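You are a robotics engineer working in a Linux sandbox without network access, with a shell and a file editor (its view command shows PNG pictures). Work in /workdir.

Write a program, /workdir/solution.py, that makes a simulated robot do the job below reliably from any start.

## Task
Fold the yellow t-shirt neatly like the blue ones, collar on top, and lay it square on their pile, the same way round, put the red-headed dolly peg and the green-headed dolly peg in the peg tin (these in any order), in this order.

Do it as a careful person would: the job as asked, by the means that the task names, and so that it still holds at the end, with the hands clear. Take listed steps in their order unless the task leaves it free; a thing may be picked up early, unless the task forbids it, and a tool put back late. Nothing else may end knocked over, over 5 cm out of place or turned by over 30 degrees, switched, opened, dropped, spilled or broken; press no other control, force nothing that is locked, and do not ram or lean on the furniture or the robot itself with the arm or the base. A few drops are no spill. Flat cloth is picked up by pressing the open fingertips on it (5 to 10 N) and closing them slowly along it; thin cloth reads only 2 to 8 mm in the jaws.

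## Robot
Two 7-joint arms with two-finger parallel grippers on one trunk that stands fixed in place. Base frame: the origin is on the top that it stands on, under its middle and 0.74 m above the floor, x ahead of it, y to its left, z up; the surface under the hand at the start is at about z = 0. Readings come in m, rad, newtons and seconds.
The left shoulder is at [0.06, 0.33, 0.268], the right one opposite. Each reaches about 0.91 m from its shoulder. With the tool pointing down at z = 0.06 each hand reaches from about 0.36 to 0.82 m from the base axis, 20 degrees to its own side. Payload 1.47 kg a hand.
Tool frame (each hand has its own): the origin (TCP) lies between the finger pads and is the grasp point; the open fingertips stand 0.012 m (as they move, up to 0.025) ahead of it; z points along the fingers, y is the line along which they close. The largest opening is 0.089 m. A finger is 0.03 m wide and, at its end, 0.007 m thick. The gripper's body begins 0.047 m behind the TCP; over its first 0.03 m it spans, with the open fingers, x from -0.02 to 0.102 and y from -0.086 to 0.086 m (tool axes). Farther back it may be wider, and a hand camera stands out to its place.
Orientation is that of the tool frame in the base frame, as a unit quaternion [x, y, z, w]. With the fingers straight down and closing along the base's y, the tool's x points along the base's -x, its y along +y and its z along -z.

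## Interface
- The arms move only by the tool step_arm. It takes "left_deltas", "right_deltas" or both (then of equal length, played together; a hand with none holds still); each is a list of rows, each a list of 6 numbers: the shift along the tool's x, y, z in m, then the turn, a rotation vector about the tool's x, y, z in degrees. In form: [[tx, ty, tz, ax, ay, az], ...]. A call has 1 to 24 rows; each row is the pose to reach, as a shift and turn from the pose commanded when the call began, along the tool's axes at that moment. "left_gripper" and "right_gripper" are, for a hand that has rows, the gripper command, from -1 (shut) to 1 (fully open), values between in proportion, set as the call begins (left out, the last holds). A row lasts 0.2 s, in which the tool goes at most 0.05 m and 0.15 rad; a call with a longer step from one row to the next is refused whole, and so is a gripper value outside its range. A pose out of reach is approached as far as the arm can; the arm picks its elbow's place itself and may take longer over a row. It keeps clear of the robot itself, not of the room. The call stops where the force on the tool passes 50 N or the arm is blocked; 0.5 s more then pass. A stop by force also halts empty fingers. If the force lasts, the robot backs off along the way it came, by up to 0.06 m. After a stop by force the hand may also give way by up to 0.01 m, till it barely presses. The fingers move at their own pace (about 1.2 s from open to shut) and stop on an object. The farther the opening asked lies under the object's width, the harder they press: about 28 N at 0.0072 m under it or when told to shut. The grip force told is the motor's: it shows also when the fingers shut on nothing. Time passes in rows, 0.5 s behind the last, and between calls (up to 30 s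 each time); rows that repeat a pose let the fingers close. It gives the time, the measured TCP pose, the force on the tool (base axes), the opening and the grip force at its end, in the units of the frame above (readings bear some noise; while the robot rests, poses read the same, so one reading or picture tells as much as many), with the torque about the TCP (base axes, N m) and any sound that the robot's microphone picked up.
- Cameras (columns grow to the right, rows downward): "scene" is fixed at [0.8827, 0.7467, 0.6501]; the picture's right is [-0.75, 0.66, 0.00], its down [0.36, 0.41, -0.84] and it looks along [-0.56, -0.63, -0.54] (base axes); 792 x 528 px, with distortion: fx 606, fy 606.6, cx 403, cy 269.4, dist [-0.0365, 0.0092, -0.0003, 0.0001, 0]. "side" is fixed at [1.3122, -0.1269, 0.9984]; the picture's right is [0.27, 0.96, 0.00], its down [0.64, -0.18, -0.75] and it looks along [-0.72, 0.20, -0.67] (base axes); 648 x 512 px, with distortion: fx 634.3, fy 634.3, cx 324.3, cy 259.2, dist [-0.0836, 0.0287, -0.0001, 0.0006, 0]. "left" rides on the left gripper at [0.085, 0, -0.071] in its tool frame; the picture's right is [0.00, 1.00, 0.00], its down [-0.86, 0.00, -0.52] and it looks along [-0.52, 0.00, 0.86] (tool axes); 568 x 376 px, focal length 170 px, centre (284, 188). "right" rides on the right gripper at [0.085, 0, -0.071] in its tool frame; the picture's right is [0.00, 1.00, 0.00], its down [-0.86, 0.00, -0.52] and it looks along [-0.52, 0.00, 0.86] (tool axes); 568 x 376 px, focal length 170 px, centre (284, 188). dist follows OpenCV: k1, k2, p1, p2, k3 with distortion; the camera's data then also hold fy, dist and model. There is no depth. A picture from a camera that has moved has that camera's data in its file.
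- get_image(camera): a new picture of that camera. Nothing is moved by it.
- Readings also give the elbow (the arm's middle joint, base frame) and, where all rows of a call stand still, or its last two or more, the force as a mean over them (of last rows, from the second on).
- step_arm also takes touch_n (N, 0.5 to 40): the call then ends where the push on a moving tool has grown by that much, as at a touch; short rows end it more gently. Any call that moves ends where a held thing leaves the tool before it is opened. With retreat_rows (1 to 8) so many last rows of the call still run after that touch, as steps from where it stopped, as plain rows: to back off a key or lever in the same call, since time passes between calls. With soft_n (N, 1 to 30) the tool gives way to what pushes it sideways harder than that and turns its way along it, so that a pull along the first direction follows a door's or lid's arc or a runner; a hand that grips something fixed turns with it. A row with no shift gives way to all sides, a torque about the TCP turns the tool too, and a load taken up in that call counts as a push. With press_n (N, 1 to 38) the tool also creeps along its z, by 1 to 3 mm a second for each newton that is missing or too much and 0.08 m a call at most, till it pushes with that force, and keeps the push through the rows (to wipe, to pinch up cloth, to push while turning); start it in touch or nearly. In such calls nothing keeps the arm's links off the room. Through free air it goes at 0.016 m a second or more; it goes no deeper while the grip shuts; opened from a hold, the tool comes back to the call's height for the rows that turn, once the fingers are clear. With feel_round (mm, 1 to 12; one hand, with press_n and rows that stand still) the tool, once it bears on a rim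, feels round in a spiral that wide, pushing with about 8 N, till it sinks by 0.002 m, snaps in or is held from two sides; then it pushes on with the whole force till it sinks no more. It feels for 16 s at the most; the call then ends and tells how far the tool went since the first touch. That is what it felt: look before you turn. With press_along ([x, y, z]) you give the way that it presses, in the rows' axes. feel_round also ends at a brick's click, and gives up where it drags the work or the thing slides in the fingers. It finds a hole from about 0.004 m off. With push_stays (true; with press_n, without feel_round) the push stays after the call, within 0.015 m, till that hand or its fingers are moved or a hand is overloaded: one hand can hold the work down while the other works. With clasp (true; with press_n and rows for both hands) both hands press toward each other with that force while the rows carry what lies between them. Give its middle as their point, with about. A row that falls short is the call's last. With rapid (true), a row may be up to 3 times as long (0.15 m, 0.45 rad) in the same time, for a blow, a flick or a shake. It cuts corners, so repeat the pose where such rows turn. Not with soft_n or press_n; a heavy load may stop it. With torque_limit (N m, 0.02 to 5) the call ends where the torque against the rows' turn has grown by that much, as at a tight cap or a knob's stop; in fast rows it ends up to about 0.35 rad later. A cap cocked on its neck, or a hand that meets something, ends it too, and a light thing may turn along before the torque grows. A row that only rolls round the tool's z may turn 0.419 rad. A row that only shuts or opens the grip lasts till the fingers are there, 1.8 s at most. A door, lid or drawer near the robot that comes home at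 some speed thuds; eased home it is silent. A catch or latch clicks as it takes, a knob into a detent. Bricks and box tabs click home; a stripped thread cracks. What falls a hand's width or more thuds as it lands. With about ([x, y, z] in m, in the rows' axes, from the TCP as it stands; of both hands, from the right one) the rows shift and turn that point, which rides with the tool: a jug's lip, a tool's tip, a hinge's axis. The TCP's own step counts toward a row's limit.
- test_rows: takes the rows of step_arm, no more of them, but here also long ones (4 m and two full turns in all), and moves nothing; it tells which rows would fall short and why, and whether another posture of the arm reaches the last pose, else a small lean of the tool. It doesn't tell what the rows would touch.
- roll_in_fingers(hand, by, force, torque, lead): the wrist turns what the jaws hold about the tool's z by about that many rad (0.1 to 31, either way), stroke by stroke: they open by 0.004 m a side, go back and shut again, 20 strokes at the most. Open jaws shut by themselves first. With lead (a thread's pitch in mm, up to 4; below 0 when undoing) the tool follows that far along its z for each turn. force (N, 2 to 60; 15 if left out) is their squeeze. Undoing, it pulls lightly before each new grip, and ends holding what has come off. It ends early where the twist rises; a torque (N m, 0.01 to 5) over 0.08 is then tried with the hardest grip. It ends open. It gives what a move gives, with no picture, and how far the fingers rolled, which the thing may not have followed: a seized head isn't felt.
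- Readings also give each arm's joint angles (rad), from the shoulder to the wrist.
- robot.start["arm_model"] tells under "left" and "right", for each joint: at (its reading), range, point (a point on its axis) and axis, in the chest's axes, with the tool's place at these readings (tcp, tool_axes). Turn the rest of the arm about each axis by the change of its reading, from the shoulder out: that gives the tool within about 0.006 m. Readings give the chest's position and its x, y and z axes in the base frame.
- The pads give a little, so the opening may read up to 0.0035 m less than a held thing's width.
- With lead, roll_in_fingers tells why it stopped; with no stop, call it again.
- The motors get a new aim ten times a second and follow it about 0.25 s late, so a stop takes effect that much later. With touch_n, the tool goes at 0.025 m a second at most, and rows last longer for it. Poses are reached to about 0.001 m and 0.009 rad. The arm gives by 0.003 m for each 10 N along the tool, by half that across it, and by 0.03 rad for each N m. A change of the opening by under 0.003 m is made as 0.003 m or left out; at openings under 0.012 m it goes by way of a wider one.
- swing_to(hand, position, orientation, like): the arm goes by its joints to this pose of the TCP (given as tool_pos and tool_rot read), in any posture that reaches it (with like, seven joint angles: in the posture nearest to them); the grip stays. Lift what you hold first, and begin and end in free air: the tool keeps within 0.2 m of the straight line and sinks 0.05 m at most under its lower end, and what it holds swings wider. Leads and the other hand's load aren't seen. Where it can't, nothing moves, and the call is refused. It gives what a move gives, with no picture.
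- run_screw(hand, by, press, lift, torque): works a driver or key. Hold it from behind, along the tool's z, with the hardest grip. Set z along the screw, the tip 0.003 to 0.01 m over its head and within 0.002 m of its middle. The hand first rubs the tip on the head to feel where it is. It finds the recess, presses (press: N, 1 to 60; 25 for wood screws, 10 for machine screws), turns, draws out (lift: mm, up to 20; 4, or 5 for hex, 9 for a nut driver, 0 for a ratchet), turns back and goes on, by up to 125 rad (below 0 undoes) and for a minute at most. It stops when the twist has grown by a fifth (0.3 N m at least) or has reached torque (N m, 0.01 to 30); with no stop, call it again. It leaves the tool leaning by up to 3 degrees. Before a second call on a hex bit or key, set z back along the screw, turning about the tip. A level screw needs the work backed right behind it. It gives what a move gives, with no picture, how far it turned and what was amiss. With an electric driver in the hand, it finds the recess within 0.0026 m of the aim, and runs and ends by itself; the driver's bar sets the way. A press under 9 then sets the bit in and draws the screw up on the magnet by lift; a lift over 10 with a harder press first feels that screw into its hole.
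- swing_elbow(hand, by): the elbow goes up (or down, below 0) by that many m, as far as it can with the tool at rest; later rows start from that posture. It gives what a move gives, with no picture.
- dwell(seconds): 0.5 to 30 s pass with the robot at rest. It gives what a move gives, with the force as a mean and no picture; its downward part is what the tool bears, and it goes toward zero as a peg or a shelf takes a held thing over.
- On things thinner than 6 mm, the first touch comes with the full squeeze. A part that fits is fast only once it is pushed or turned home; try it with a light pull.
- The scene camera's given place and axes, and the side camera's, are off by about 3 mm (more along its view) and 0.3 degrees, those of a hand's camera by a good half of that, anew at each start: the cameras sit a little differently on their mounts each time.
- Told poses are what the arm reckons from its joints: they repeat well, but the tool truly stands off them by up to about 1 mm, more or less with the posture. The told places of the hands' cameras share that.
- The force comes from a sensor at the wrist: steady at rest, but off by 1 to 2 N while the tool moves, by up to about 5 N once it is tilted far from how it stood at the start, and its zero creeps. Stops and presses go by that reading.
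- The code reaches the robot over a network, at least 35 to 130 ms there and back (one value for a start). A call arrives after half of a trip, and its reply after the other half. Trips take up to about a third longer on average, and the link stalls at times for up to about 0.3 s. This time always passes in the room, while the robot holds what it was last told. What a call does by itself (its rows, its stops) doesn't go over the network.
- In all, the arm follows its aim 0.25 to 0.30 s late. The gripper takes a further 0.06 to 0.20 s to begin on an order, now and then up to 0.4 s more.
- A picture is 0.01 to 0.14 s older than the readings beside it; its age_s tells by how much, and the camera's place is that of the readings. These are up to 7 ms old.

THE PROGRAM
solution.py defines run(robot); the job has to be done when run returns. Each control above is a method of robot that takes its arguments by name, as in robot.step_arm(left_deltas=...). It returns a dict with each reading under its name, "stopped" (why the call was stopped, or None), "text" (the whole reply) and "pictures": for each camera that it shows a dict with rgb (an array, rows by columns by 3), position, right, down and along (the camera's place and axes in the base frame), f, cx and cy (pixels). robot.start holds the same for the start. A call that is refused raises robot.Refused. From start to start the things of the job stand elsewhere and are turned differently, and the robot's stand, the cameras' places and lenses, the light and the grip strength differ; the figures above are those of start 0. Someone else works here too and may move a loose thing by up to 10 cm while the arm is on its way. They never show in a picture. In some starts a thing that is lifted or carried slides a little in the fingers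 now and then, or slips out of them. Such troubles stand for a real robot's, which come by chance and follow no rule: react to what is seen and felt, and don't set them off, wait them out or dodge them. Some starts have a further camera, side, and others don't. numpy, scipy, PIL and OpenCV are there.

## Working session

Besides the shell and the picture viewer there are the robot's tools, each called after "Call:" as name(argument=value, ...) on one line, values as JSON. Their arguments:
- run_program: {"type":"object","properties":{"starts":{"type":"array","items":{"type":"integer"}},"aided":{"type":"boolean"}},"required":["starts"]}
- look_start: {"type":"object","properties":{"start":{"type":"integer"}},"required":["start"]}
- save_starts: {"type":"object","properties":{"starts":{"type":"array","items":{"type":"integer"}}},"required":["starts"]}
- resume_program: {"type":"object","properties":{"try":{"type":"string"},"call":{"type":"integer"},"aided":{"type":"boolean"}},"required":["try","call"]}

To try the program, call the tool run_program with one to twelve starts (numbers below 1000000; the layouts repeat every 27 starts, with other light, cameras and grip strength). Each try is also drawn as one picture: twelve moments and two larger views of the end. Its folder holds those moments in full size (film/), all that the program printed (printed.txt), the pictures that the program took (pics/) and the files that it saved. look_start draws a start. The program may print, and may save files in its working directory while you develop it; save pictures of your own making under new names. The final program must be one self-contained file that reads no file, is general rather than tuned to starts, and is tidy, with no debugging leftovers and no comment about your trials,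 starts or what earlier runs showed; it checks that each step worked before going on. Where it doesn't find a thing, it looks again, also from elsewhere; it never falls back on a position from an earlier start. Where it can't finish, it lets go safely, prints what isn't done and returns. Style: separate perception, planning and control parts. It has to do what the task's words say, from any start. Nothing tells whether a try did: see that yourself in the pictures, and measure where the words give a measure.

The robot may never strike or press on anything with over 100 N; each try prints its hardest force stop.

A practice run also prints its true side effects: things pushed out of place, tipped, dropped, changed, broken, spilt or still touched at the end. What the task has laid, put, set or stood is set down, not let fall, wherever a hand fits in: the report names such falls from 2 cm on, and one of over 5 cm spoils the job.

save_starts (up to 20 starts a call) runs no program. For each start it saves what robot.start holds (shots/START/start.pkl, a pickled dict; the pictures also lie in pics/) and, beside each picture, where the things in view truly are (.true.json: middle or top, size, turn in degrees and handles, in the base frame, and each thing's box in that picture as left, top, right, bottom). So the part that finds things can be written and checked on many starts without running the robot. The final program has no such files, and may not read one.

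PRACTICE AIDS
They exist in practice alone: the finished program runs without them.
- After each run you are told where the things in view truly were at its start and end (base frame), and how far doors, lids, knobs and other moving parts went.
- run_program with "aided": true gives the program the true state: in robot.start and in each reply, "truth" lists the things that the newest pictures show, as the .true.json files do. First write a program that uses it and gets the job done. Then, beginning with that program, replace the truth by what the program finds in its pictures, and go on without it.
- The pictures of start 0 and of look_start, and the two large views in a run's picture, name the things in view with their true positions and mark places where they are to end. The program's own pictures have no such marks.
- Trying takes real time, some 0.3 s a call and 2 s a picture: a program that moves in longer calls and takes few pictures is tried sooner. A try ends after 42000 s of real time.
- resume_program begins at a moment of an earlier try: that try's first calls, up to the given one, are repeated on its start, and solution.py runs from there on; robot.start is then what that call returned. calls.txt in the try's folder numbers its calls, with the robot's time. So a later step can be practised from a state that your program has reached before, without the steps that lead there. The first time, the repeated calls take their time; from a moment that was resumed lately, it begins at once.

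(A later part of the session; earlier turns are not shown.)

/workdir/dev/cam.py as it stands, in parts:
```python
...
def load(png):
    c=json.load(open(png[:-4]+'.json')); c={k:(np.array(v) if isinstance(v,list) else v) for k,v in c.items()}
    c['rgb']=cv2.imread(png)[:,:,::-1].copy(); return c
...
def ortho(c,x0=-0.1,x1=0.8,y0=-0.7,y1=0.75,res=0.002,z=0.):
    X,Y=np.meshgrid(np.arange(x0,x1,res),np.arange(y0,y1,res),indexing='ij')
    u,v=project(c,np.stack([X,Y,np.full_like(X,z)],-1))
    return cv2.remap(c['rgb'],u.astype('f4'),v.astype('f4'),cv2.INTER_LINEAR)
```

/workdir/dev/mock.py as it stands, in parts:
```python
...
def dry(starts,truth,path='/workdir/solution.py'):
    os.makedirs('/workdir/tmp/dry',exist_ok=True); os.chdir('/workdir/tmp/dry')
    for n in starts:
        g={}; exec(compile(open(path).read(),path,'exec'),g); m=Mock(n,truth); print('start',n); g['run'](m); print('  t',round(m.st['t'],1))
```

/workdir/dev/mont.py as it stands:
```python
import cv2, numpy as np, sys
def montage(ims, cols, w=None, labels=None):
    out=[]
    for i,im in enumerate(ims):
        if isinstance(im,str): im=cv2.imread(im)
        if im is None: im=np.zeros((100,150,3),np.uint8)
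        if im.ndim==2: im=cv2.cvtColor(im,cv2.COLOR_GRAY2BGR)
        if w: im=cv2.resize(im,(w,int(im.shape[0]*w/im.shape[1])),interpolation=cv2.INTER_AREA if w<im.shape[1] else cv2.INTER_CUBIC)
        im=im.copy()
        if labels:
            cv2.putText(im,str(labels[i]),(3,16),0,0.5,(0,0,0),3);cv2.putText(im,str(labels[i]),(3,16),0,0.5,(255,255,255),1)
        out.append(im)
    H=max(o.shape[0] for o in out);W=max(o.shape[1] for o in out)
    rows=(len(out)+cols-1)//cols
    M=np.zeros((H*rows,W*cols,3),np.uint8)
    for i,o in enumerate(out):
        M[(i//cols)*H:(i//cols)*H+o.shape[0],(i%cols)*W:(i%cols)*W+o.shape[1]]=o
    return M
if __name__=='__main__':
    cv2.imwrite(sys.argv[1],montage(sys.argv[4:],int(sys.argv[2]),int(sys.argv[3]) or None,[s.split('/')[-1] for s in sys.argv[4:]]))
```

Call:
run_program(starts=[0,1,3,7,11,12,16,18,20,23,24,26], aided=true)

```text
start 0: the program ran to its end; ended at 49 s after 26 calls; force stops 0; side effects: none; picture: runs/006_start0/film.png
truly, at the start (base frame, m): yellow t-shirt middle [0.316, -0.126, 0.032], its own corners (two of the hem, then the upper outer ends) [[0.299, -0.049, 0.001], [0.318, -0.119, 0.001], [0.225, -0.19, 0.001], [0.384, -0.06, 0.001]], the middle of its top edge [0.306, -0.213, 0.005], 21% lying open; red-headed dolly peg middle [0.562, 0.356, 0.016], turned 39.0 degrees; peg tin top [0.442, 0.305, 0.012], turned 90.0 degrees; green-headed dolly peg middle [0.612, 0.286, 0.016], turned 4.0 degrees; folded blue t-shirt middle [0.519, 0.51, 0.039], turned 91.0 degrees; folded blue t-shirt middle [0.52, 0.518, 0.018], turned 89.0 degrees; linen board middle [0.52, 0.515, 0.004], turned 90.0 degrees; peg tin middle [0.442, 0.305, 0.031], turned 90.0 degrees;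 peg board middle [0.52, 0.305, 0.004], turned 90.0 degrees
truly, at the end (base frame, m): yellow t-shirt middle [0.32, -0.02, 0.005], its own corners (two of the hem, then the upper outer ends) [[0.528, 0.149, 0.002], [0.523, -0.16, 0.005], [0.231, -0.19, 0.001], [0.236, 0.144, 0.01]], the middle of its top edge [0.123, -0.026, 0.002], 90% lying open; red-headed dolly peg middle [0.562, 0.356, 0.016], turned 39.0 degrees; peg tin top [0.442, 0.305, 0.012], turned 90.0 degrees; green-headed dolly peg middle [0.612, 0.286, 0.016], turned 4.0 degrees; peg tin middle [0.442, 0.305, 0.031], turned 90.0 degrees; peg board middle [0.52, 0.305, 0.004], turned 90.0 degrees; folded blue t-shirt middle [0.519, 0.51, 0.039], turned 91.0 degrees; folded blue t-shirt middle [0.52, 0.518, 0.018], turned 89.0 degrees; linen board middle [0.52, 0.515, 0.004], turned 90.0 degrees

start 1: the program ran to its end; ended at 47 s after 26 calls; force stops 0; side effects: none; picture: runs/006_start1/film.png
truly, at the start (base frame, m): yellow t-shirt middle [0.424, -0.191, 0.032], its own corners (two of the hem, then the upper outer ends) [[0.439, -0.113, 0.001], [0.429, -0.185, 0.001], [0.316, -0.215, 0.001], [0.513, -0.156, 0.001]], the middle of its top edge [0.382, -0.267, 0.005], 21% lying open; red-headed dolly peg middle [0.565, 0.193, 0.016], turned -98.0 degrees; peg tin top [0.451, 0.176, 0.012], turned 88.0 degrees; green-headed dolly peg middle [0.656, 0.233, 0.016], turned -29.0 degrees; folded blue t-shirt middle [0.519, 0.41, 0.039], turned 91.0 degrees; peg tin middle [0.451, 0.176, 0.031], turned 88.0 degrees; folded blue t-shirt middle [0.52, 0.419, 0.018], turned 89.0 degrees; linen board middle [0.52, 0.415, 0.004], turned 90.0 degrees; peg board middle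 [0.529, 0.174, 0.004], turned 88.0 degrees
truly, at the end (base frame, m): yellow t-shirt middle [0.312, -0.11, 0.006], its own corners (two of the hem, then the upper outer ends) [[0.525, 0.047, 0.002], [0.521, -0.198, 0.012], [0.224, -0.273, 0.001], [0.237, 0.064, 0.002]], the middle of its top edge [0.113, -0.115, 0.002], 88% lying open; red-headed dolly peg middle [0.565, 0.193, 0.016], turned -98.0 degrees; peg tin top [0.451, 0.176, 0.012], turned 88.0 degrees; green-headed dolly peg middle [0.656, 0.233, 0.016], turned -29.0 degrees; peg tin middle [0.451, 0.176, 0.031], turned 88.0 degrees; folded blue t-shirt middle [0.519, 0.41, 0.039], turned 91.0 degrees; peg board middle [0.529, 0.174, 0.004], turned 88.0 degrees; folded blue t-shirt middle [0.52, 0.419, 0.018], turned 89.0 degrees; linen board middle [0.52, 0.415, 0.004], turned 90.0 degrees

start 3: the program ran to its end; ended at 48 s after 26 calls; force stops 0; side effects: none; picture: runs/006_start3/film.png
truly, at the start (base frame, m): yellow t-shirt middle [0.316, -0.238, 0.032], its own corners (two of the hem, then the upper outer ends) [[0.298, -0.161, 0.001], [0.318, -0.23, 0.001], [0.226, -0.304, 0.001], [0.383, -0.171, 0.001]], the middle of its top edge [0.307, -0.325, 0.005], 21% lying open; red-headed dolly peg middle [0.571, 0.29, 0.008], turned 6.0 degrees; peg tin top [0.442, 0.205, 0.012], turned 90.0 degrees; green-headed dolly peg middle [0.651, 0.165, 0.016], turned 178.0 degrees; peg tin middle [0.442, 0.205, 0.031], turned 90.0 degrees; peg board middle [0.52, 0.205, 0.004], turned 90.0 degrees; folded blue t-shirt middle [0.519, 0.41, 0.039], turned 91.0 degrees; folded blue t-shirt middle [0.52, 0.418, 0.018], turned 89.0 degrees; linen board middle [0.52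, 0.415, 0.004], turned 90.0 degrees
truly, at the end (base frame, m): yellow t-shirt middle [0.308, -0.067, 0.005], its own corners (two of the hem, then the upper outer ends) [[0.53, 0.082, 0.003], [0.533, -0.227, 0.002], [0.224, -0.225, 0.001], [0.23, 0.083, 0.006]], the middle of its top edge [0.11, -0.069, 0.002], 93% lying open; red-headed dolly peg middle [0.571, 0.29, 0.008], turned 6.0 degrees; peg tin top [0.442, 0.205, 0.012], turned 90.0 degrees; green-headed dolly peg middle [0.651, 0.165, 0.016], turned 178.0 degrees; peg tin middle [0.442, 0.205, 0.031], turned 90.0 degrees; folded blue t-shirt middle [0.519, 0.41, 0.039], turned 91.0 degrees; peg board middle [0.52, 0.205, 0.004], turned 90.0 degrees; folded blue t-shirt middle [0.52, 0.418, 0.018], turned 89.0 degrees; linen board middle [0.52, 0.415, 0.004], turned 90.0 degrees

start 7: the program ran to its end; ended at 47 s after 23 calls; force stops 0; side effects: none; picture: runs/006_start7/film.png
truly, at the start (base frame, m): yellow t-shirt middle [0.433, -0.224, 0.032], its own corners (two of the hem, then the upper outer ends) [[0.401, -0.151, 0.001], [0.434, -0.217, 0.001], [0.357, -0.306, 0.001], [0.486, -0.145, 0.001]], the middle of its top edge [0.441, -0.311, 0.005], 21% lying open; red-headed dolly peg middle [0.536, 0.162, 0.016], turned 115.0 degrees; peg tin top [0.442, 0.205, 0.012], turned 90.0 degrees; green-headed dolly peg middle [0.647, 0.122, 0.014], turned 92.0 degrees; peg tin middle [0.442, 0.205, 0.031], turned 90.0 degrees; peg board middle [0.52, 0.205, 0.004], turned 90.0 degrees; folded blue t-shirt middle [0.567, 0.405, 0.039], turned 94.0 degrees; folded blue t-shirt middle [0.565, 0.411, 0.018], turned 92.0 degrees; linen board middle [0.568, 0.41,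 0.004], turned 93.0 degrees; ironing basket middle [0.501, -0.476, 0.04], turned 178.0 degrees
truly, at the end (base frame, m): yellow t-shirt middle [0.242, -0.084, 0.013], its own corners (two of the hem, then the upper outer ends) [[0.366, -0.027, 0.005], [0.336, -0.078, 0.009], [0.211, -0.281, 0.013], [0.235, 0.121, 0.007]], the middle of its top edge [0.171, -0.091, 0.021], 47% lying open; red-headed dolly peg middle [0.536, 0.162, 0.016], turned 115.0 degrees; peg tin top [0.442, 0.205, 0.012], turned 90.0 degrees; green-headed dolly peg middle [0.647, 0.122, 0.014], turned 92.0 degrees; peg tin middle [0.442, 0.205, 0.031], turned 90.0 degrees; peg board middle [0.52, 0.205, 0.004], turned 90.0 degrees; folded blue t-shirt middle [0.567, 0.405, 0.039], turned 94.0 degrees; folded blue t-shirt middle [0.565, 0.411, 0.018], turned 92.0 degrees; linen board middle [0.568, 0.41, 0.004], turned 93.0 degrees

start 11: the program ran to its end; ended at 46 s after 26 calls; force stops 0; side effects: none; picture: runs/006_start11/film.png
truly, at the start (base frame, m): yellow t-shirt middle [0.202, -0.002, 0.032], its own corners (two of the hem, then the upper outer ends) [[0.187, 0.077, 0.001], [0.204, 0.006, 0.001], [0.109, -0.063, 0.001], [0.271, 0.063, 0.001]], the middle of its top edge [0.19, -0.088, 0.005], 20% lying open; red-headed dolly peg middle [0.393, 0.326, 0.016], turned 120.0 degrees; peg tin top [0.299, 0.337, 0.012], turned 94.0 degrees; green-headed dolly peg middle [0.502, 0.308, 0.016], turned 135.0 degrees; folded blue t-shirt middle [0.366, 0.56, 0.039], turned 88.0 degrees; folded blue t-shirt middle [0.368, 0.571, 0.018], turned 85.0 degrees; linen board middle [0.368, 0.565, 0.004], turned 86.0 degrees; peg tin middle [0.299, 0.337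, 0.031], turned 94.0 degrees; peg board middle [0.377, 0.342, 0.004], turned 94.0 degrees
truly, at the end (base frame, m): yellow t-shirt middle [0.317, 0.035, 0.005], its own corners (two of the hem, then the upper outer ends) [[0.521, 0.194, 0.007], [0.534, -0.126, 0.003], [0.228, -0.142, 0.001], [0.237, 0.205, 0.001]], the middle of its top edge [0.119, 0.037, 0.002], 92% lying open; red-headed dolly peg middle [0.393, 0.326, 0.016], turned 120.0 degrees; peg tin top [0.299, 0.337, 0.012], turned 94.0 degrees; green-headed dolly peg middle [0.502, 0.308, 0.016], turned 135.0 degrees; peg tin middle [0.299, 0.337, 0.031], turned 94.0 degrees; peg board middle [0.377, 0.342, 0.004], turned 94.0 degrees; folded blue t-shirt middle [0.366, 0.56, 0.039], turned 88.0 degrees; folded blue t-shirt middle [0.368, 0.571, 0.018], turned 85.0 degrees; linen board middle [0.368, 0.565, 0.004], turned 86.0 degrees

start 12: the program ran to its end; ended at 47 s after 25 calls; force stops 0; side effects: none; picture: runs/006_start12/film.png
truly, at the start (base frame, m): yellow t-shirt middle [0.425, -0.161, 0.032], its own corners (two of the hem, then the upper outer ends) [[0.39, -0.089, 0.001], [0.425, -0.153, 0.001], [0.352, -0.245, 0.001], [0.475, -0.08, 0.001]], the middle of its top edge [0.436, -0.247, 0.005], 21% lying open; red-headed dolly peg middle [0.54, 0.205, 0.016], turned 96.0 degrees; peg tin top [0.442, 0.205, 0.012], turned 90.0 degrees; green-headed dolly peg middle [0.641, 0.194, 0.016], turned -129.0 degrees; peg tin middle [0.442, 0.205, 0.031], turned 90.0 degrees; peg board middle [0.52, 0.205, 0.004], turned 90.0 degrees; folded blue t-shirt middle [0.531, 0.405, 0.039], turned 93.0 degrees
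truly, at the end (base frame, m): yellow t-shirt middle [0.308, -0.078, 0.008], its own corners (two of the hem, then the upper outer ends) [[0.522, 0.01, 0.002], [0.505, -0.189, 0.002], [0.248, -0.23, 0.001], [0.252, 0.131, 0.007]], the middle of its top edge [0.176, -0.07, 0.02], 72% lying open; red-headed dolly peg middle [0.54, 0.205, 0.016], turned 96.0 degrees; peg tin top [0.442, 0.205, 0.012], turned 90.0 degrees; green-headed dolly peg middle [0.641, 0.194, 0.016], turned -129.0 degrees; peg tin middle [0.442, 0.205, 0.031], turned 90.0 degrees; peg board middle [0.52, 0.205, 0.004], turned 90.0 degrees; folded blue t-shirt middle [0.531, 0.405, 0.039], turned 93.0 degrees; folded blue t-shirt middle [0.53, 0.412, 0.018], turned 90.0 degrees; linen board middle [0.532, 0.41, 0.004], turned 92.0 degrees

start 16: the program ran to its end; ended at 45 s after 23 calls; force stops 0; side effects: none; picture: runs/006_start16/film.png
truly, at the start (base frame, m): yellow t-shirt middle [0.233, -0.073, 0.032], its own corners (two of the hem, then the upper outer ends) [[0.211, 0.004, 0.001], [0.235, -0.065, 0.001], [0.147, -0.143, 0.001], [0.296, -0.002, 0.001]], the middle of its top edge [0.229, -0.16, 0.005], 20% lying open; red-headed dolly peg middle [0.439, 0.276, 0.016], turned 177.0 degrees; peg tin top [0.304, 0.322, 0.012], turned 99.0 degrees; green-headed dolly peg middle [0.401, 0.363, 0.016], turned -116.0 degrees; folded blue t-shirt middle [0.425, 0.556, 0.039], turned 94.0 degrees; folded blue t-shirt middle [0.423, 0.562, 0.018], turned 92.0 degrees; linen board middle [0.426, 0.561, 0.004], turned 93.0 degrees; peg board middle [0.381, 0.333, 0.004], turned 99.0 degrees; peg tin middle [0.304, 0.322, 0.031], turned 99.0 degrees
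truly, at the end (base frame, m): yellow t-shirt middle [0.296, 0.013, 0.008], its own corners (two of the hem, then the upper outer ends) [[0.508, 0.151, 0.002], [0.48, -0.084, 0.017], [0.246, -0.178, 0.016], [0.25, 0.218, 0.017]], the middle of its top edge [0.182, 0.006, 0.015], 70% lying open; red-headed dolly peg middle [0.439, 0.276, 0.016], turned 177.0 degrees; peg tin top [0.304, 0.322, 0.012], turned 99.0 degrees; green-headed dolly peg middle [0.401, 0.363, 0.016], turned -116.0 degrees; peg tin middle [0.304, 0.322, 0.031], turned 99.0 degrees; peg board middle [0.381, 0.333, 0.004], turned 99.0 degrees; folded blue t-shirt middle [0.425, 0.556, 0.039], turned 94.0 degrees; folded blue t-shirt middle [0.423, 0.562, 0.018], turned 92.0 degrees; linen board middle [0.426, 0.561, 0.004], turned 93.0 degrees

start 18: the program ran to its end; ended at 52 s after 31 calls; force stops 0; side effects: none; picture: runs/006_start18/film.png
truly, at the start (base frame, m): yellow t-shirt middle [0.27, -0.176, 0.032], its own corners (two of the hem, then the upper outer ends) [[0.262, -0.097, 0.001], [0.273, -0.17, 0.001], [0.173, -0.23, 0.001], [0.345, -0.118, 0.001]], the middle of its top edge [0.251, -0.262, 0.005], 21% lying open; red-headed dolly peg middle [0.372, 0.274, 0.016], turned -92.0 degrees; peg tin top [0.296, 0.23, 0.012], turned 93.0 degrees; green-headed dolly peg middle [0.496, 0.18, 0.016], turned -137.0 degrees; folded blue t-shirt middle [0.369, 0.46, 0.039], turned 91.0 degrees; peg board middle [0.373, 0.234, 0.004], turned 93.0 degrees; peg tin middle [0.296, 0.23, 0.031], turned 93.0 degrees; folded blue t-shirt middle [0.37, 0.468, 0.018], turned 89.0 degrees; linen board middle [0.37, 0.465, 0.004], turned 90.0 degrees
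truly, at the end (base frame, m): yellow t-shirt middle [0.331, -0.071, 0.005], its own corners (two of the hem, then the upper outer ends) [[0.504, 0.081, 0.012], [0.491, -0.227, 0.024], [0.247, -0.269, 0.001], [0.24, 0.151, 0.015]], the middle of its top edge [0.135, -0.076, 0.002], 86% lying open; red-headed dolly peg middle [0.372, 0.274, 0.016], turned -92.0 degrees; peg tin top [0.296, 0.23, 0.012], turned 93.0 degrees; green-headed dolly peg middle [0.496, 0.18, 0.016], turned -137.0 degrees; peg tin middle [0.296, 0.23, 0.031], turned 93.0 degrees; peg board middle [0.373, 0.234, 0.004], turned 93.0 degrees; folded blue t-shirt middle [0.369, 0.46, 0.039], turned 91.0 degrees; folded blue t-shirt middle [0.37, 0.468, 0.018], turned 89.0 degrees; linen board middle [0.37, 0.465, 0.004], turned 90.0 degrees

start 20: the program ran to its end; ended at 49 s after 26 calls; force stops 0; side effects: none; picture: runs/006_start20/film.png
truly, at the start (base frame, m): yellow t-shirt middle [0.275, -0.12, 0.032], its own corners (two of the hem, then the upper outer ends) [[0.25, -0.045, 0.001], [0.276, -0.113, 0.001], [0.191, -0.194, 0.001], [0.335, -0.047, 0.001]], the middle of its top edge [0.274, -0.207, 0.005], 21% lying open; red-headed dolly peg middle [0.497, 0.217, 0.016], turned -152.0 degrees; peg tin top [0.394, 0.247, 0.012], turned 90.0 degrees; green-headed dolly peg middle [0.612, 0.262, 0.014], turned -149.0 degrees; peg tin middle [0.394, 0.247, 0.031], turned 90.0 degrees; peg board middle [0.472, 0.247, 0.004], turned 90.0 degrees; folded blue t-shirt middle [0.494, 0.457, 0.039], turned 96.0 degrees; folded blue t-shirt middle [0.492, 0.462, 0.018], turned 93.0 degrees; linen board middle [0.495, 0.462, 0.004], turned 95.0 degrees
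truly, at the end (base frame, m): yellow t-shirt middle [0.397, -0.101, 0.007], its own corners (two of the hem, then the upper outer ends) [[0.487, 0.057, 0.006], [0.471, -0.213, 0.014], [0.301, -0.23, 0.025], [0.251, 0.09, 0.009]], the middle of its top edge [0.223, -0.153, 0.002], 69% lying open; red-headed dolly peg middle [0.497, 0.217, 0.016], turned -152.0 degrees; peg tin top [0.394, 0.247, 0.012], turned 90.0 degrees; green-headed dolly peg middle [0.612, 0.262, 0.014], turned -149.0 degrees; peg tin middle [0.394, 0.247, 0.031], turned 90.0 degrees; peg board middle [0.472, 0.247, 0.004], turned 90.0 degrees; folded blue t-shirt middle [0.494, 0.457, 0.039], turned 96.0 degrees; folded blue t-shirt middle [0.492, 0.462, 0.018], turned 93.0 degrees; linen board middle [0.495, 0.462, 0.004], turned 95.0 degrees

start 23: the program ran to its end; ended at 53 s after 25 calls; force stops 0; side effects: none; picture: runs/006_start23/film.png
truly, at the start (base frame, m): yellow t-shirt middle [0.337, -0.196, 0.032], its own corners (two of the hem, then the upper outer ends) [[0.367, -0.123, 0.001], [0.343, -0.192, 0.001], [0.226, -0.2, 0.001], [0.43, -0.179, 0.001]], the middle of its top edge [0.281, -0.263, 0.005], 20% lying open; red-headed dolly peg middle [0.589, 0.267, 0.016], turned 21.0 degrees; peg tin top [0.442, 0.205, 0.012], turned 90.0 degrees; green-headed dolly peg middle [0.608, 0.18, 0.016], turned -87.0 degrees; peg tin middle [0.442, 0.205, 0.031], turned 90.0 degrees; peg board middle [0.52, 0.205, 0.004], turned 90.0 degrees; folded blue t-shirt middle [0.519, 0.41, 0.039], turned 91.0 degrees; folded blue t-shirt middle [0.52, 0.418, 0.018], turned 89.0 degrees; linen board middle [0.52, 0.415, 0.004], turned 90.0 degrees
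truly, at the end (base frame, m): yellow t-shirt middle [0.31, -0.061, 0.008], its own corners (two of the hem, then the upper outer ends) [[0.502, 0.041, 0.002], [0.522, -0.212, 0.002], [0.25, -0.235, 0.002], [0.261, 0.106, 0.006]], the middle of its top edge [0.192, -0.058, 0.014], 75% lying open; red-headed dolly peg middle [0.589, 0.267, 0.016], turned 21.0 degrees; peg tin top [0.442, 0.205, 0.012], turned 90.0 degrees; green-headed dolly peg middle [0.608, 0.18, 0.016], turned -87.0 degrees; peg tin middle [0.442, 0.205, 0.031], turned 90.0 degrees; folded blue t-shirt middle [0.519, 0.41, 0.039], turned 91.0 degrees; peg board middle [0.52, 0.205, 0.004], turned 90.0 degrees; folded blue t-shirt middle [0.52, 0.418, 0.018], turned 89.0 degrees; linen board middle [0.52, 0.415, 0.004], turned 90.0 degrees

start 24: the program ran to its end; ended at 56 s after 31 calls; force stops 0; side effects: none; picture: runs/006_start24/film.png
truly, at the start (base frame, m): yellow t-shirt middle [0.18, -0.033, 0.032], its own corners (two of the hem, then the upper outer ends) [[0.184, 0.047, 0.001], [0.184, -0.027, 0.001], [0.075, -0.071, 0.001], [0.263, 0.013, 0.001]], the middle of its top edge [0.148, -0.114, 0.005], 21% lying open; red-headed dolly peg middle [0.36, 0.306, 0.016], turned 163.0 degrees; peg tin top [0.242, 0.265, 0.012], turned 90.0 degrees; green-headed dolly peg middle [0.457, 0.23, 0.015], turned -161.0 degrees; peg tin middle [0.242, 0.265, 0.031], turned 90.0 degrees; peg board middle [0.32, 0.265, 0.004], turned 90.0 degrees; folded blue t-shirt middle [0.329, 0.502, 0.039], turned 92.0 degrees; folded blue t-shirt middle [0.33, 0.51, 0.018], turned 90.0 degrees; linen board middle [0.33, 0.507, 0.004], turned 91.0 degrees
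truly, at the end (base frame, m): yellow t-shirt middle [0.329, -0.043, 0.005], its own corners (two of the hem, then the upper outer ends) [[0.521, 0.109, 0.002], [0.53, -0.203, 0.002], [0.229, -0.208, 0.001], [0.244, 0.113, 0.011]], the middle of its top edge [0.134, -0.045, 0.002], 88% lying open; red-headed dolly peg middle [0.36, 0.306, 0.016], turned 163.0 degrees; peg tin top [0.242, 0.265, 0.012], turned 90.0 degrees; green-headed dolly peg middle [0.457, 0.23, 0.015], turned -161.0 degrees; peg board middle [0.32, 0.265, 0.004], turned 90.0 degrees; peg tin middle [0.242, 0.265, 0.031], turned 90.0 degrees; folded blue t-shirt middle [0.329, 0.502, 0.039], turned 92.0 degrees; folded blue t-shirt middle [0.33, 0.51, 0.018], turned 90.0 degrees; linen board middle [0.33, 0.507, 0.004], turned 91.0 degrees

start 26: the program ran to its end; ended at 50 s after 26 calls; force stops 0; side effects: none; picture: runs/006_start26/film.png
truly, at the start (base frame, m): yellow t-shirt middle [0.303, -0.112, 0.032], its own corners (two of the hem, then the upper outer ends) [[0.28, -0.035, 0.001], [0.304, -0.104, 0.001], [0.217, -0.183, 0.001], [0.365, -0.04, 0.001]], the middle of its top edge [0.3, -0.199, 0.005], 21% lying open; red-headed dolly peg middle [0.439, 0.236, 0.016], turned 47.0 degrees; peg tin top [0.342, 0.255, 0.012], turned 90.0 degrees; green-headed dolly peg middle [0.559, 0.242, 0.015], turned -139.0 degrees; folded blue t-shirt middle [0.413, 0.46, 0.039], turned 89.0 degrees; peg tin middle [0.342, 0.255, 0.031], turned 90.0 degrees; peg board middle [0.42, 0.255, 0.004], turned 90.0 degrees; folded blue t-shirt middle [0.414, 0.47, 0.018], turned 86.0 degrees; linen board middle [0.414, 0.465, 0.004], turned 87.0 degrees
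truly, at the end (base frame, m): yellow t-shirt middle [0.302, -0.055, 0.004], its own corners (two of the hem, then the upper outer ends) [[0.524, 0.104, 0.002], [0.525, -0.213, 0.002], [0.22, -0.223, 0.001], [0.221, 0.114, 0.001]], the middle of its top edge [0.103, -0.06, 0.002], 94% lying open; red-headed dolly peg middle [0.439, 0.236, 0.016], turned 47.0 degrees; peg tin top [0.342, 0.255, 0.012], turned 90.0 degrees; green-headed dolly peg middle [0.559, 0.242, 0.015], turned -139.0 degrees; peg tin middle [0.342, 0.255, 0.031], turned 90.0 degrees; peg board middle [0.42, 0.255, 0.004], turned 90.0 degrees; folded blue t-shirt middle [0.413, 0.46, 0.039], turned 89.0 degrees; folded blue t-shirt middle [0.414, 0.47, 0.018], turned 86.0 degrees; linen board middle [0.414, 0.465, 0.004], turned 87.0 degrees
```

```bash
cd /workdir; for d in runs/006*; do echo $d $(head -1 $d/log.txt) $(grep -c SHORT $d/log.txt) $(grep '^\[' $d/log.txt | tail -1 | cut -c1-22) $(grep -o "lies_open': [0-9.]*" $d/log.txt | cut -d' ' -f2 | tr '\n' ' '); done
```

```text
runs/006_start0 layout 0 ('a', 'hemx', 0.04, 't') 0 [1994s t=49.1 c24] loo 0.16 0.65 0.65 0.61 0.61 0.13 0.9 0.9
runs/006_start1 layout 1 ('a', 'hemx', 0.03, 'r') 1 [2076s t=46.7 c24] loo 0.19 0.6 0.6 0.57 0.57 0.14 0.88 0.88
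runs/006_start11 layout 11 ('a', 'hemx', 0.04, 'r') 0 [2031s t=45.8 c24] loo 0.19 0.64 0.64 0.6 0.6 0.12 0.92 0.92
runs/006_start12 layout 12 ('a', 'shoulder', 0.03, 't') 0 [2146s t=47.0 c23] loo 0.16 0.65 0.65 0.64 0.64 0.16 0.72 0.72
runs/006_start16 layout 16 ('a', 'collar', 0.04, 'r') 0 [2125s t=44.3 c21] loo 0.2 0.6 0.6 0.57 0.7 0.7 0.7
runs/006_start18 layout 18 ('b', 'hemx', 0.04, 't') 0 [2212s t=51.5 c29] loo 0.24 0.16 0.69 0.69 0.66 0.66 0.13 0.86 0.86
runs/006_start20 layout 20 ('b', 'hemy', 0.04, 'r') 0 [2266s t=48.9 c24] loo 0.21 0.65 0.65 0.61 0.61 0.24 0.69 0.69
runs/006_start23 layout 23 ('a', 'shoulder', 0.04, 'r') 1 [2324s t=52.9 c23] loo 0.19 0.64 0.64 0.59 0.59 0.17 0.75 0.75
runs/006_start24 layout 24 ('a', 'hemx', 0.05, 't') 0 [2319s t=55.8 c29] loo 0.25 0.17 0.65 0.65 0.58 0.58 0.13 0.88 0.88
runs/006_start26 layout 26 ('a', 'hemy', 0.03, 'r') 0 [2238s t=49.5 c24] loo 0.16 0.64 0.64 0.62 0.62 0.2 0.94 0.94
runs/006_start3 layout 3 ('a', 'hemy', 0.04, 't') 0 [1876s t=47.4 c24] loo 0.15 0.65 0.65 0.62 0.62 0.18 0.93 0.93
runs/006_start7 layout 7 ('a', 'collar', 0.03, 't') 0 [2116s t=46.9 c21] loo 0.16 0.61 0.61 0.58 0.46 0.47 0.47
```

```bash
cd /workdir
cat > dev/tops.py <<'E'
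import sys,glob; sys.path.insert(0,'/workdir/dev')
from mont import *; from cam import *
def top(png,res=0.0015,box=(0.04,0.62,-0.36,0.3),z=0.003):
    return ortho(load(png),*box,res=res,z=z)[:,:,::-1].copy()
E
python3 - <<'E'
import sys; sys.path.insert(0,'dev')
from tops import *
for nm,k in (('a',0),('b',1)):
    ims=[];lab=[]
    for s in [0,1,11,24,3,26,18,20,7,16,12,23]:
        d=f'runs/006_start{s}/pics/'
        R=[f for f in sorted(glob.glob(d+'*_right.png'))[1:] if load(f)['position'][2]>0.34 and abs(load(f)['along'][2])>0.93]
        ims.append(top(R[k])); lab.append(s)
    cv2.imwrite(f'tmp/{nm}.png',montage(ims,4,None if k else 330,lab))
E
```

```text
(no output)
```

View /workdir/tmp/a.png

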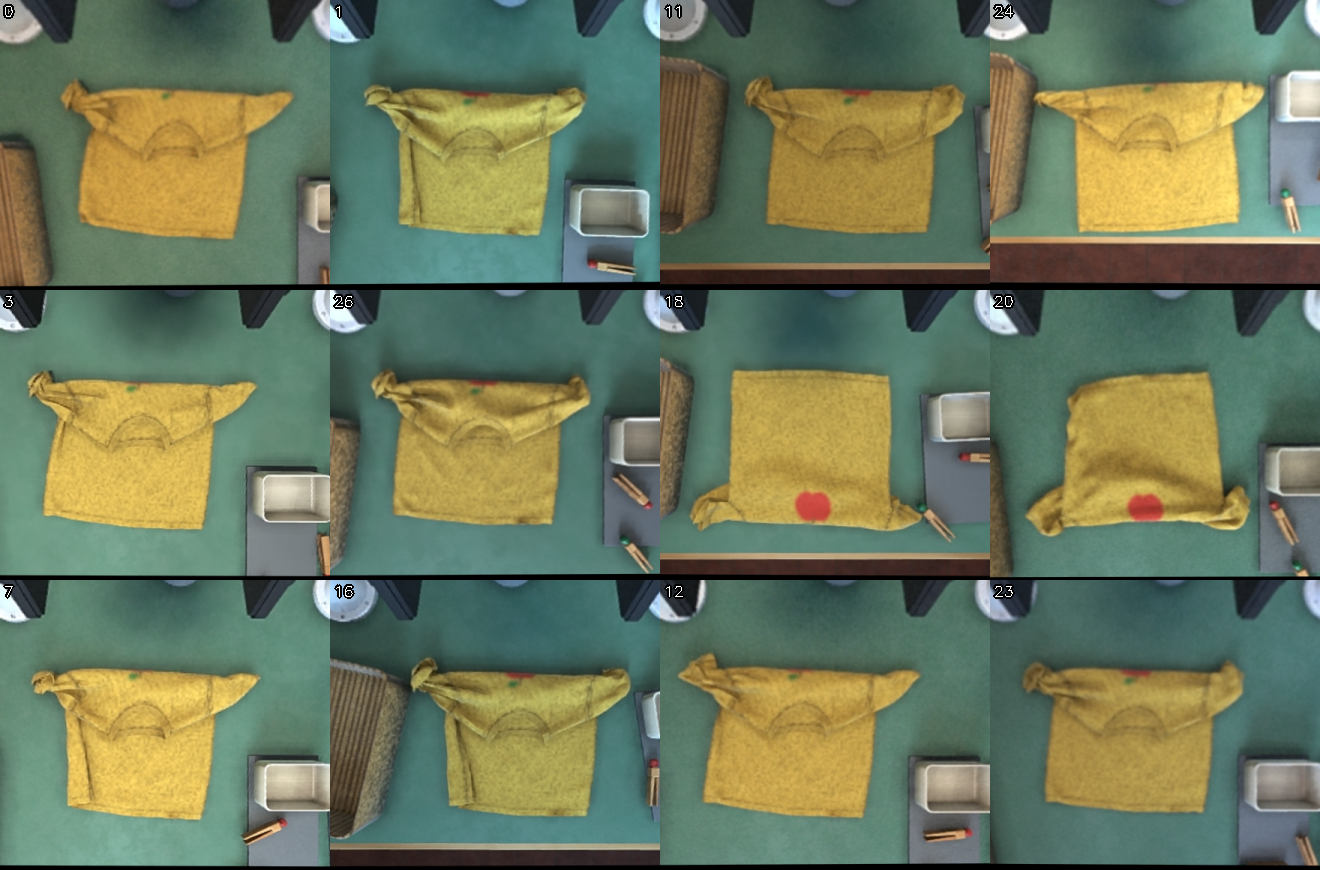

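View /workdir/tmp/b.png

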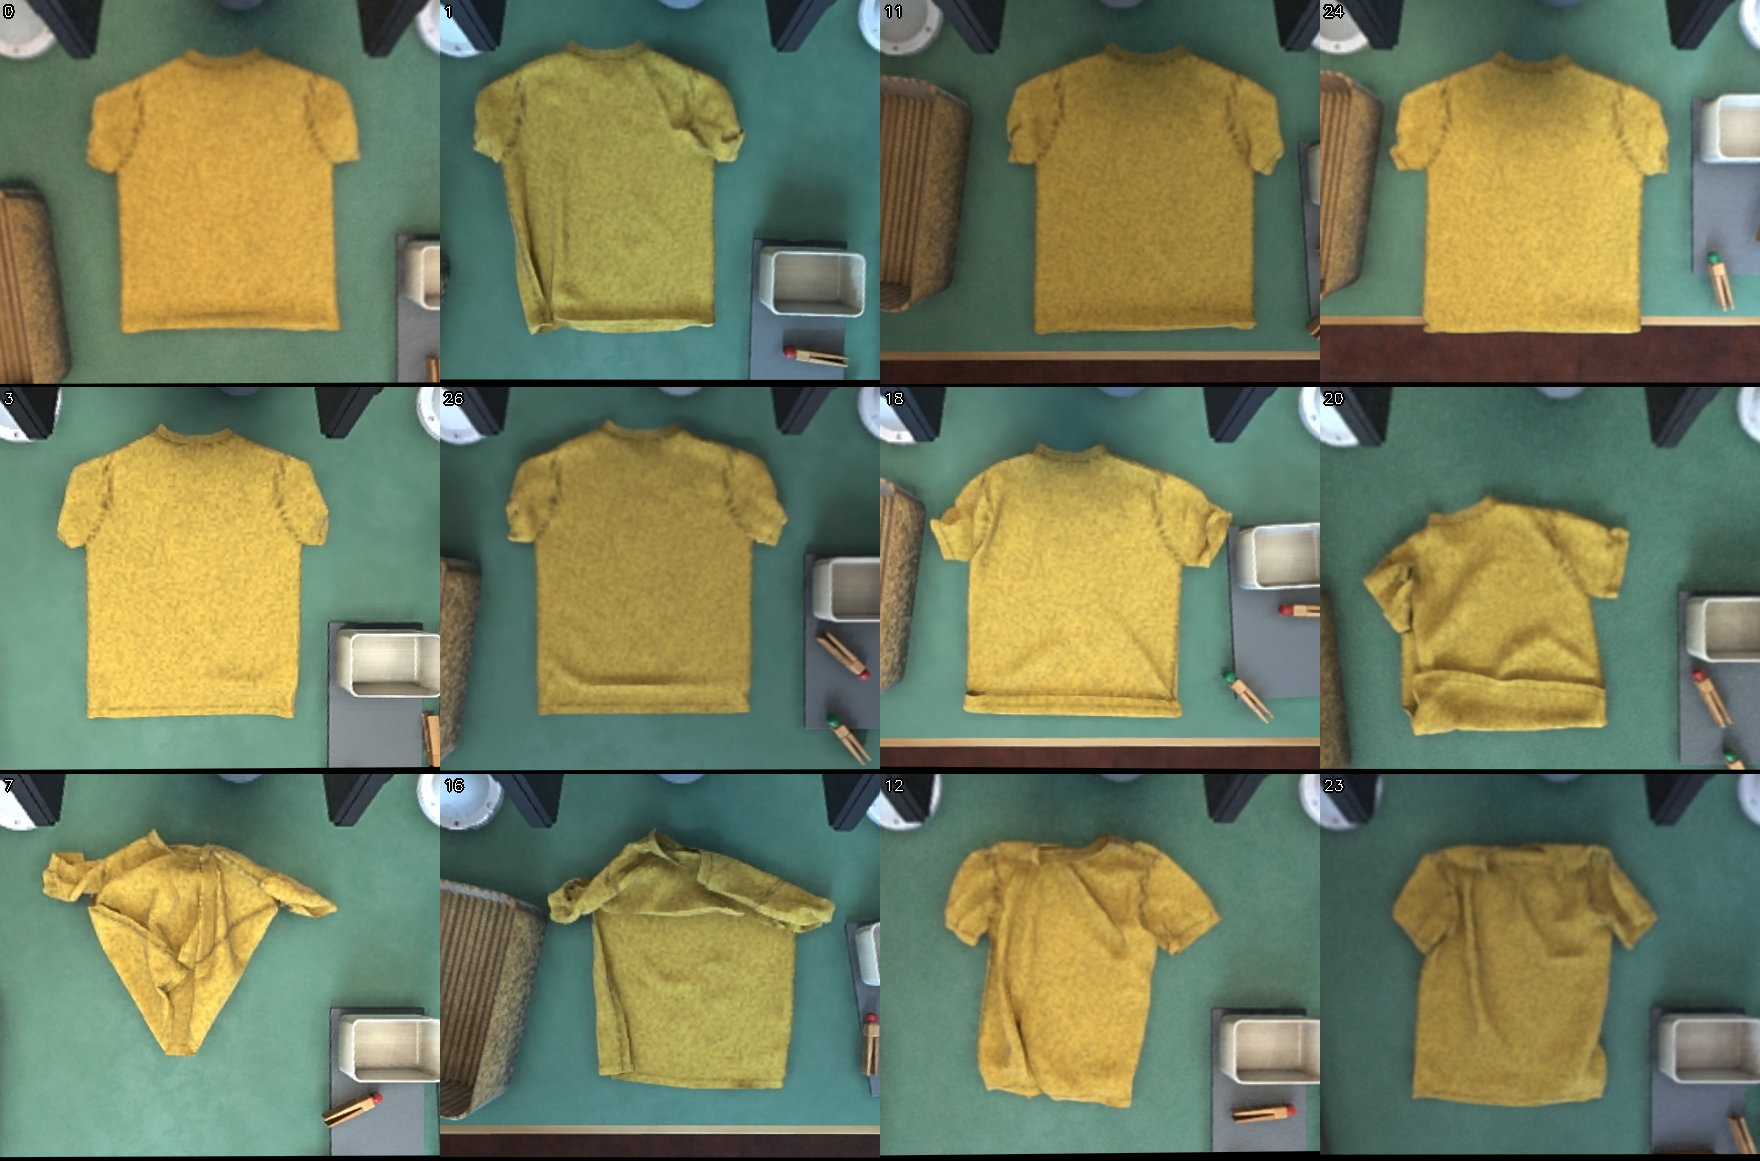

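```bash
cd /workdir
cut -c1-170 runs/006_start26/log.txt | grep -v shot; grep -h -A0 SHORT runs/006_start*/log.txt | cut -c1-330; grep -E 'close|stretch' runs/006_start{1,20,18}/log.txt | cut -c1-175
python3 - <<'E'
import sys; sys.path.insert(0,'dev')
from tops import *
ims=[];lab=[]
def add(f,crop=None):
    im=cv2.imread(f); ims.append(im if crop is None else im[crop[1]:crop[3],crop[0]:crop[2]]); lab.append(f.split('/')[1][9:]+' '+f.split('/')[-1])
for s in (24,18):
    add(sorted(glob.glob(f'runs/006_start{s}/pics/*_right.png'))[1],(60,0,510,300))
for s in (26,11):
    add(sorted(glob.glob(f'runs/006_start{s}/pics/*_left.png'))[1],(170,130,400,283))
for s in (1,7,3,12):
    add(sorted(glob.glob(f'runs/006_start{s}/pics/*_scene.png'))[1])
for s in (3,12,26,1):
    add(sorted(glob.glob(f'runs/006_start{s}/pics/*_scene.png'))[3])
cv2.imwrite('tmp/a.png',montage(ims,4,440,lab))
E
```

```text
layout 26 ('a', 'hemy', 0.03, 'r')
[11s t=3.1 c1] go l:[0.408 0.009 0.2  ] F[ 0.  -0.1  0.3] w40.1 r:[ 0.237 -0.177  0.2  ] F[ 0.1 -0.2  0.1] w40.1 
[53s t=5.5 c2] approach l:[ 0.354 -0.051  0.031] F[0.4 0.2 0.4] w40.1 r:[ 0.238 -0.175  0.032] F[-0.1 -0.2  0.7] w40.1 
[131s t=6.7 c3] press l:[ 0.355 -0.052  0.027] F[-0.5  1.4  6.3] w40.5 r:[ 0.238 -0.175  0.028] F[-0.8 -0.8  5. ] w40.5 
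[660s t=12.3 c4] close l:[ 0.355 -0.054  0.028] F[-1.3 -0.4  7.2] w4.8 r:[ 0.239 -0.174  0.029] F[1.4 0.6 7. ] w6.8 
[857s t=15.1 c5] lift l:[0.419 0.117 0.356] F[ 0.1 -0.5 -0.5] w4.4 r:[ 0.421 -0.226  0.356] F[-0.3  0.1 -0.3] w6.1 
[979s t=17.3 c6] stretch l:[0.42  0.146 0.359] F[ 0.2 -2.  -0.2] w4.8 r:[ 0.42  -0.256  0.358] F[ 0.   1.7 -0.1] w6.1 stopped in row 4 (left hand): the force on the tool 
[1191s t=21.0 c8] lay l:[0.241 0.122 0.069] F[0.1 0.  0.3] w4.4 r:[ 0.24  -0.233  0.069] F[ 0.  -0.1 -0.3] w6.1 
[1330s t=23.6 c9] release l:[0.242 0.122 0.19 ] F[ 0.3 -0.1  0.5] w39.4 r:[ 0.242 -0.233  0.19 ] F[0.1 0.1 0. ] w40.1 
[1367s t=25.6 c10] look l:[0.35  0.274 0.299] F[0.  0.1 0.2] w88.7 r:[ 0.27  -0.055  0.359] F[-0.2  0.1  0. ] w88.7 
[1379s t=27.3 c13] go l:[0.489 0.067 0.12 ] F[-0.2 -0.1 -0.3] w29.9 r:[ 0.471 -0.219  0.12 ] F[ 0.1 -0.5  0.1] w29.6 
[1434s t=29.3 c14] approach l:[0.49  0.069 0.032] F[ 0.1 -0.1  0.3] w29.9 r:[ 0.471 -0.217  0.031] F[-0.2 -0.1 -0.1] w29.6 
[1496s t=30.5 c15] press l:[0.491 0.068 0.027] F[-1.5  0.3  6.2] w30.3 r:[ 0.472 -0.216  0.027] F[-1.9  0.   7.8] w29.9 
[1817s t=36.1 c16] close l:[0.492 0.066 0.027] F[-0.1 -1.4  6.6] w4.1 r:[ 0.473 -0.215  0.027] F[-0.7  0.6  7.8] w3.1 
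[1966s t=39.2 c19] lift l:[0.249 0.088 0.445] F[-0.1 -1.9 -0.5] w4.1 r:[ 0.249 -0.198  0.447] F[ 0.7  2.1 -0.6] w3.1 
[2009s t=40.3 c20] stretch l:[0.249 0.089 0.446] F[ 0.  -2.9 -0.1] w4.1 r:[ 0.25  -0.201  0.447] F[-0.3  2.9 -0.4] w3.1 stopped in row 2 (right hand): the force on the to
[2190s t=44.7 c22] lay l:[0.509 0.086 0.034] F[-0.2 -1.9  0.2] w4.1 r:[ 0.507 -0.199  0.033] F[ 0.   1.8 -0.1] w3.1 
[2231s t=47.9 c23] release l:[0.509 0.086 0.154] F[-0.1 -0.1 -0.1] w29.9 r:[ 0.508 -0.2    0.153] F[0.2 0.1 0. ] w30.3 
[2238s t=49.5 c24] look l:[0.351 0.276 0.301] F[-0.1 -0.2  0. ] w88.7 r:[ 0.268 -0.056  0.36 ] F[0.2 0.1 0.1] w88.7 
   SHORT: ["left joints allow a turn about the tool's z of: [2.793, -3.491]", "right joints allow a turn about the tool's z of: [5.061, -2.443]"] [2.745, -1.011, -1.958, 1.869, -1.075, 1.079, -0.33] [-0.096, 0.372, 0.407, 2.218, -0.281, 0.611, -1.049]
--
   SHORT: ["right hand out of reach, approached as far as the arm can: row 18 (row 18: the arm would meet the robot's body; short by 0.009 m and 0.0 rad)", "left joints allow a turn about the tool's z of: [5.585, -0.524]", "right joints allow a turn about the tool's z of: [0.349, -6.109]"] [1.011, -0.084, 0.244, 2.803, 0.033, 0.
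runs/006_start1/log.txt:[325s t=8.2 c4] close l:[ 0.5   -0.163  0.028] F[ 0.  -0.7  5.8] w4.0 r:[ 0.339 -0.218  0.029] F[0.5 0.1 6.6] w6.3 
runs/006_start1/log.txt:[674s t=14.9 c6] stretch l:[0.42  0.135 0.359] F[ 0.2 -2.1 -0.1] w4.0 r:[ 0.42  -0.277  0.358] F[-0.2  2.1 -0.1] w5.7 stopped in row 6 (right hand): th
runs/006_start1/log.txt:[1602s t=34.2 c16] close l:[0.494 0.041 0.028] F[0.7 5.5 6.9] w4.4 r:[ 0.469 -0.172  0.028] F[-0.9 -4.8  6.7] w2.7 
runs/006_start1/log.txt:[1805s t=38.4 c20] stretch l:[0.25  0.034 0.448] F[-0.4  1.3 -0.9] w4.4 r:[ 0.25  -0.179  0.448] F[ 0.4 -1.1  0.5] w2.7 stopped in row 1 (left hand): t
runs/006_start20/log.txt:[627s t=12.2 c4] close l:[ 0.326 -0.062  0.027] F[-0.9 -1.2  7.2] w6.4 r:[ 0.212 -0.185  0.029] F[1.  0.2 6.7] w5.9 
runs/006_start20/log.txt:[1099s t=17.4 c6] stretch l:[0.329 0.14  0.358] F[-0.1 -1.7 -0.5] w4.0 r:[ 0.33  -0.267  0.357] F[-0.3  1.4 -0.3] w5.5 stopped in row 5 (left hand): t
runs/006_start20/log.txt:[1760s t=34.5 c16] close l:[0.228 0.057 0.026] F[ 0.8 -3.5  7. ] w3.5 r:[ 0.28  -0.171  0.028] F[-0.8  3.1  7.1] w5.9 
runs/006_start20/log.txt:[1993s t=38.8 c20] stretch l:[0.247 0.057 0.447] F[-0.2 -5.2 -0.2] w3.5 r:[ 0.25  -0.178  0.447] F[ 0.1  4.5 -0.9] w5.9 stopped in row 2 (left hand): 
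runs/006_start18/log.txt:[252s t=8.2 c4] close l:[ 0.334 -0.128  0.027] F[-1.   0.9  7.1] w4.3 r:[ 0.3  -0.3   0.25] F[0.  0.1 0. ] w40.0 
runs/006_start18/log.txt:[853s t=18.6 c9] close l:[ 0.451 -0.034  0.037] F[ 0.   0.  -0.1] w4.3 r:[ 0.285 -0.218  0.027] F[-0.5 -0.9  7.6] w4.0 
runs/006_start18/log.txt:[1210s t=24.3 c11] stretch l:[0.33  0.138 0.36 ] F[-0.1 -2.1 -0.5] w4.0 r:[ 0.33  -0.29   0.359] F[-0.3  2.2  0.2] w4.3 stopped in row 6 (left hand): 
runs/006_start18/log.txt:[1760s t=38.5 c21] close l:[0.236 0.072 0.028] F[0.  0.  5.6] w3.6 r:[ 0.226 -0.195  0.027] F[ 0.3 -0.5  7.6] w3.6 
runs/006_start18/log.txt:[1962s t=42.7 c25] stretch l:[0.248 0.068 0.448] F[-0.2 -1.6 -0.2] w3.6 r:[ 0.249 -0.221  0.448] F[-0.2  1.8 -0.1] w3.6 stopped in row 2 (right hand):
```

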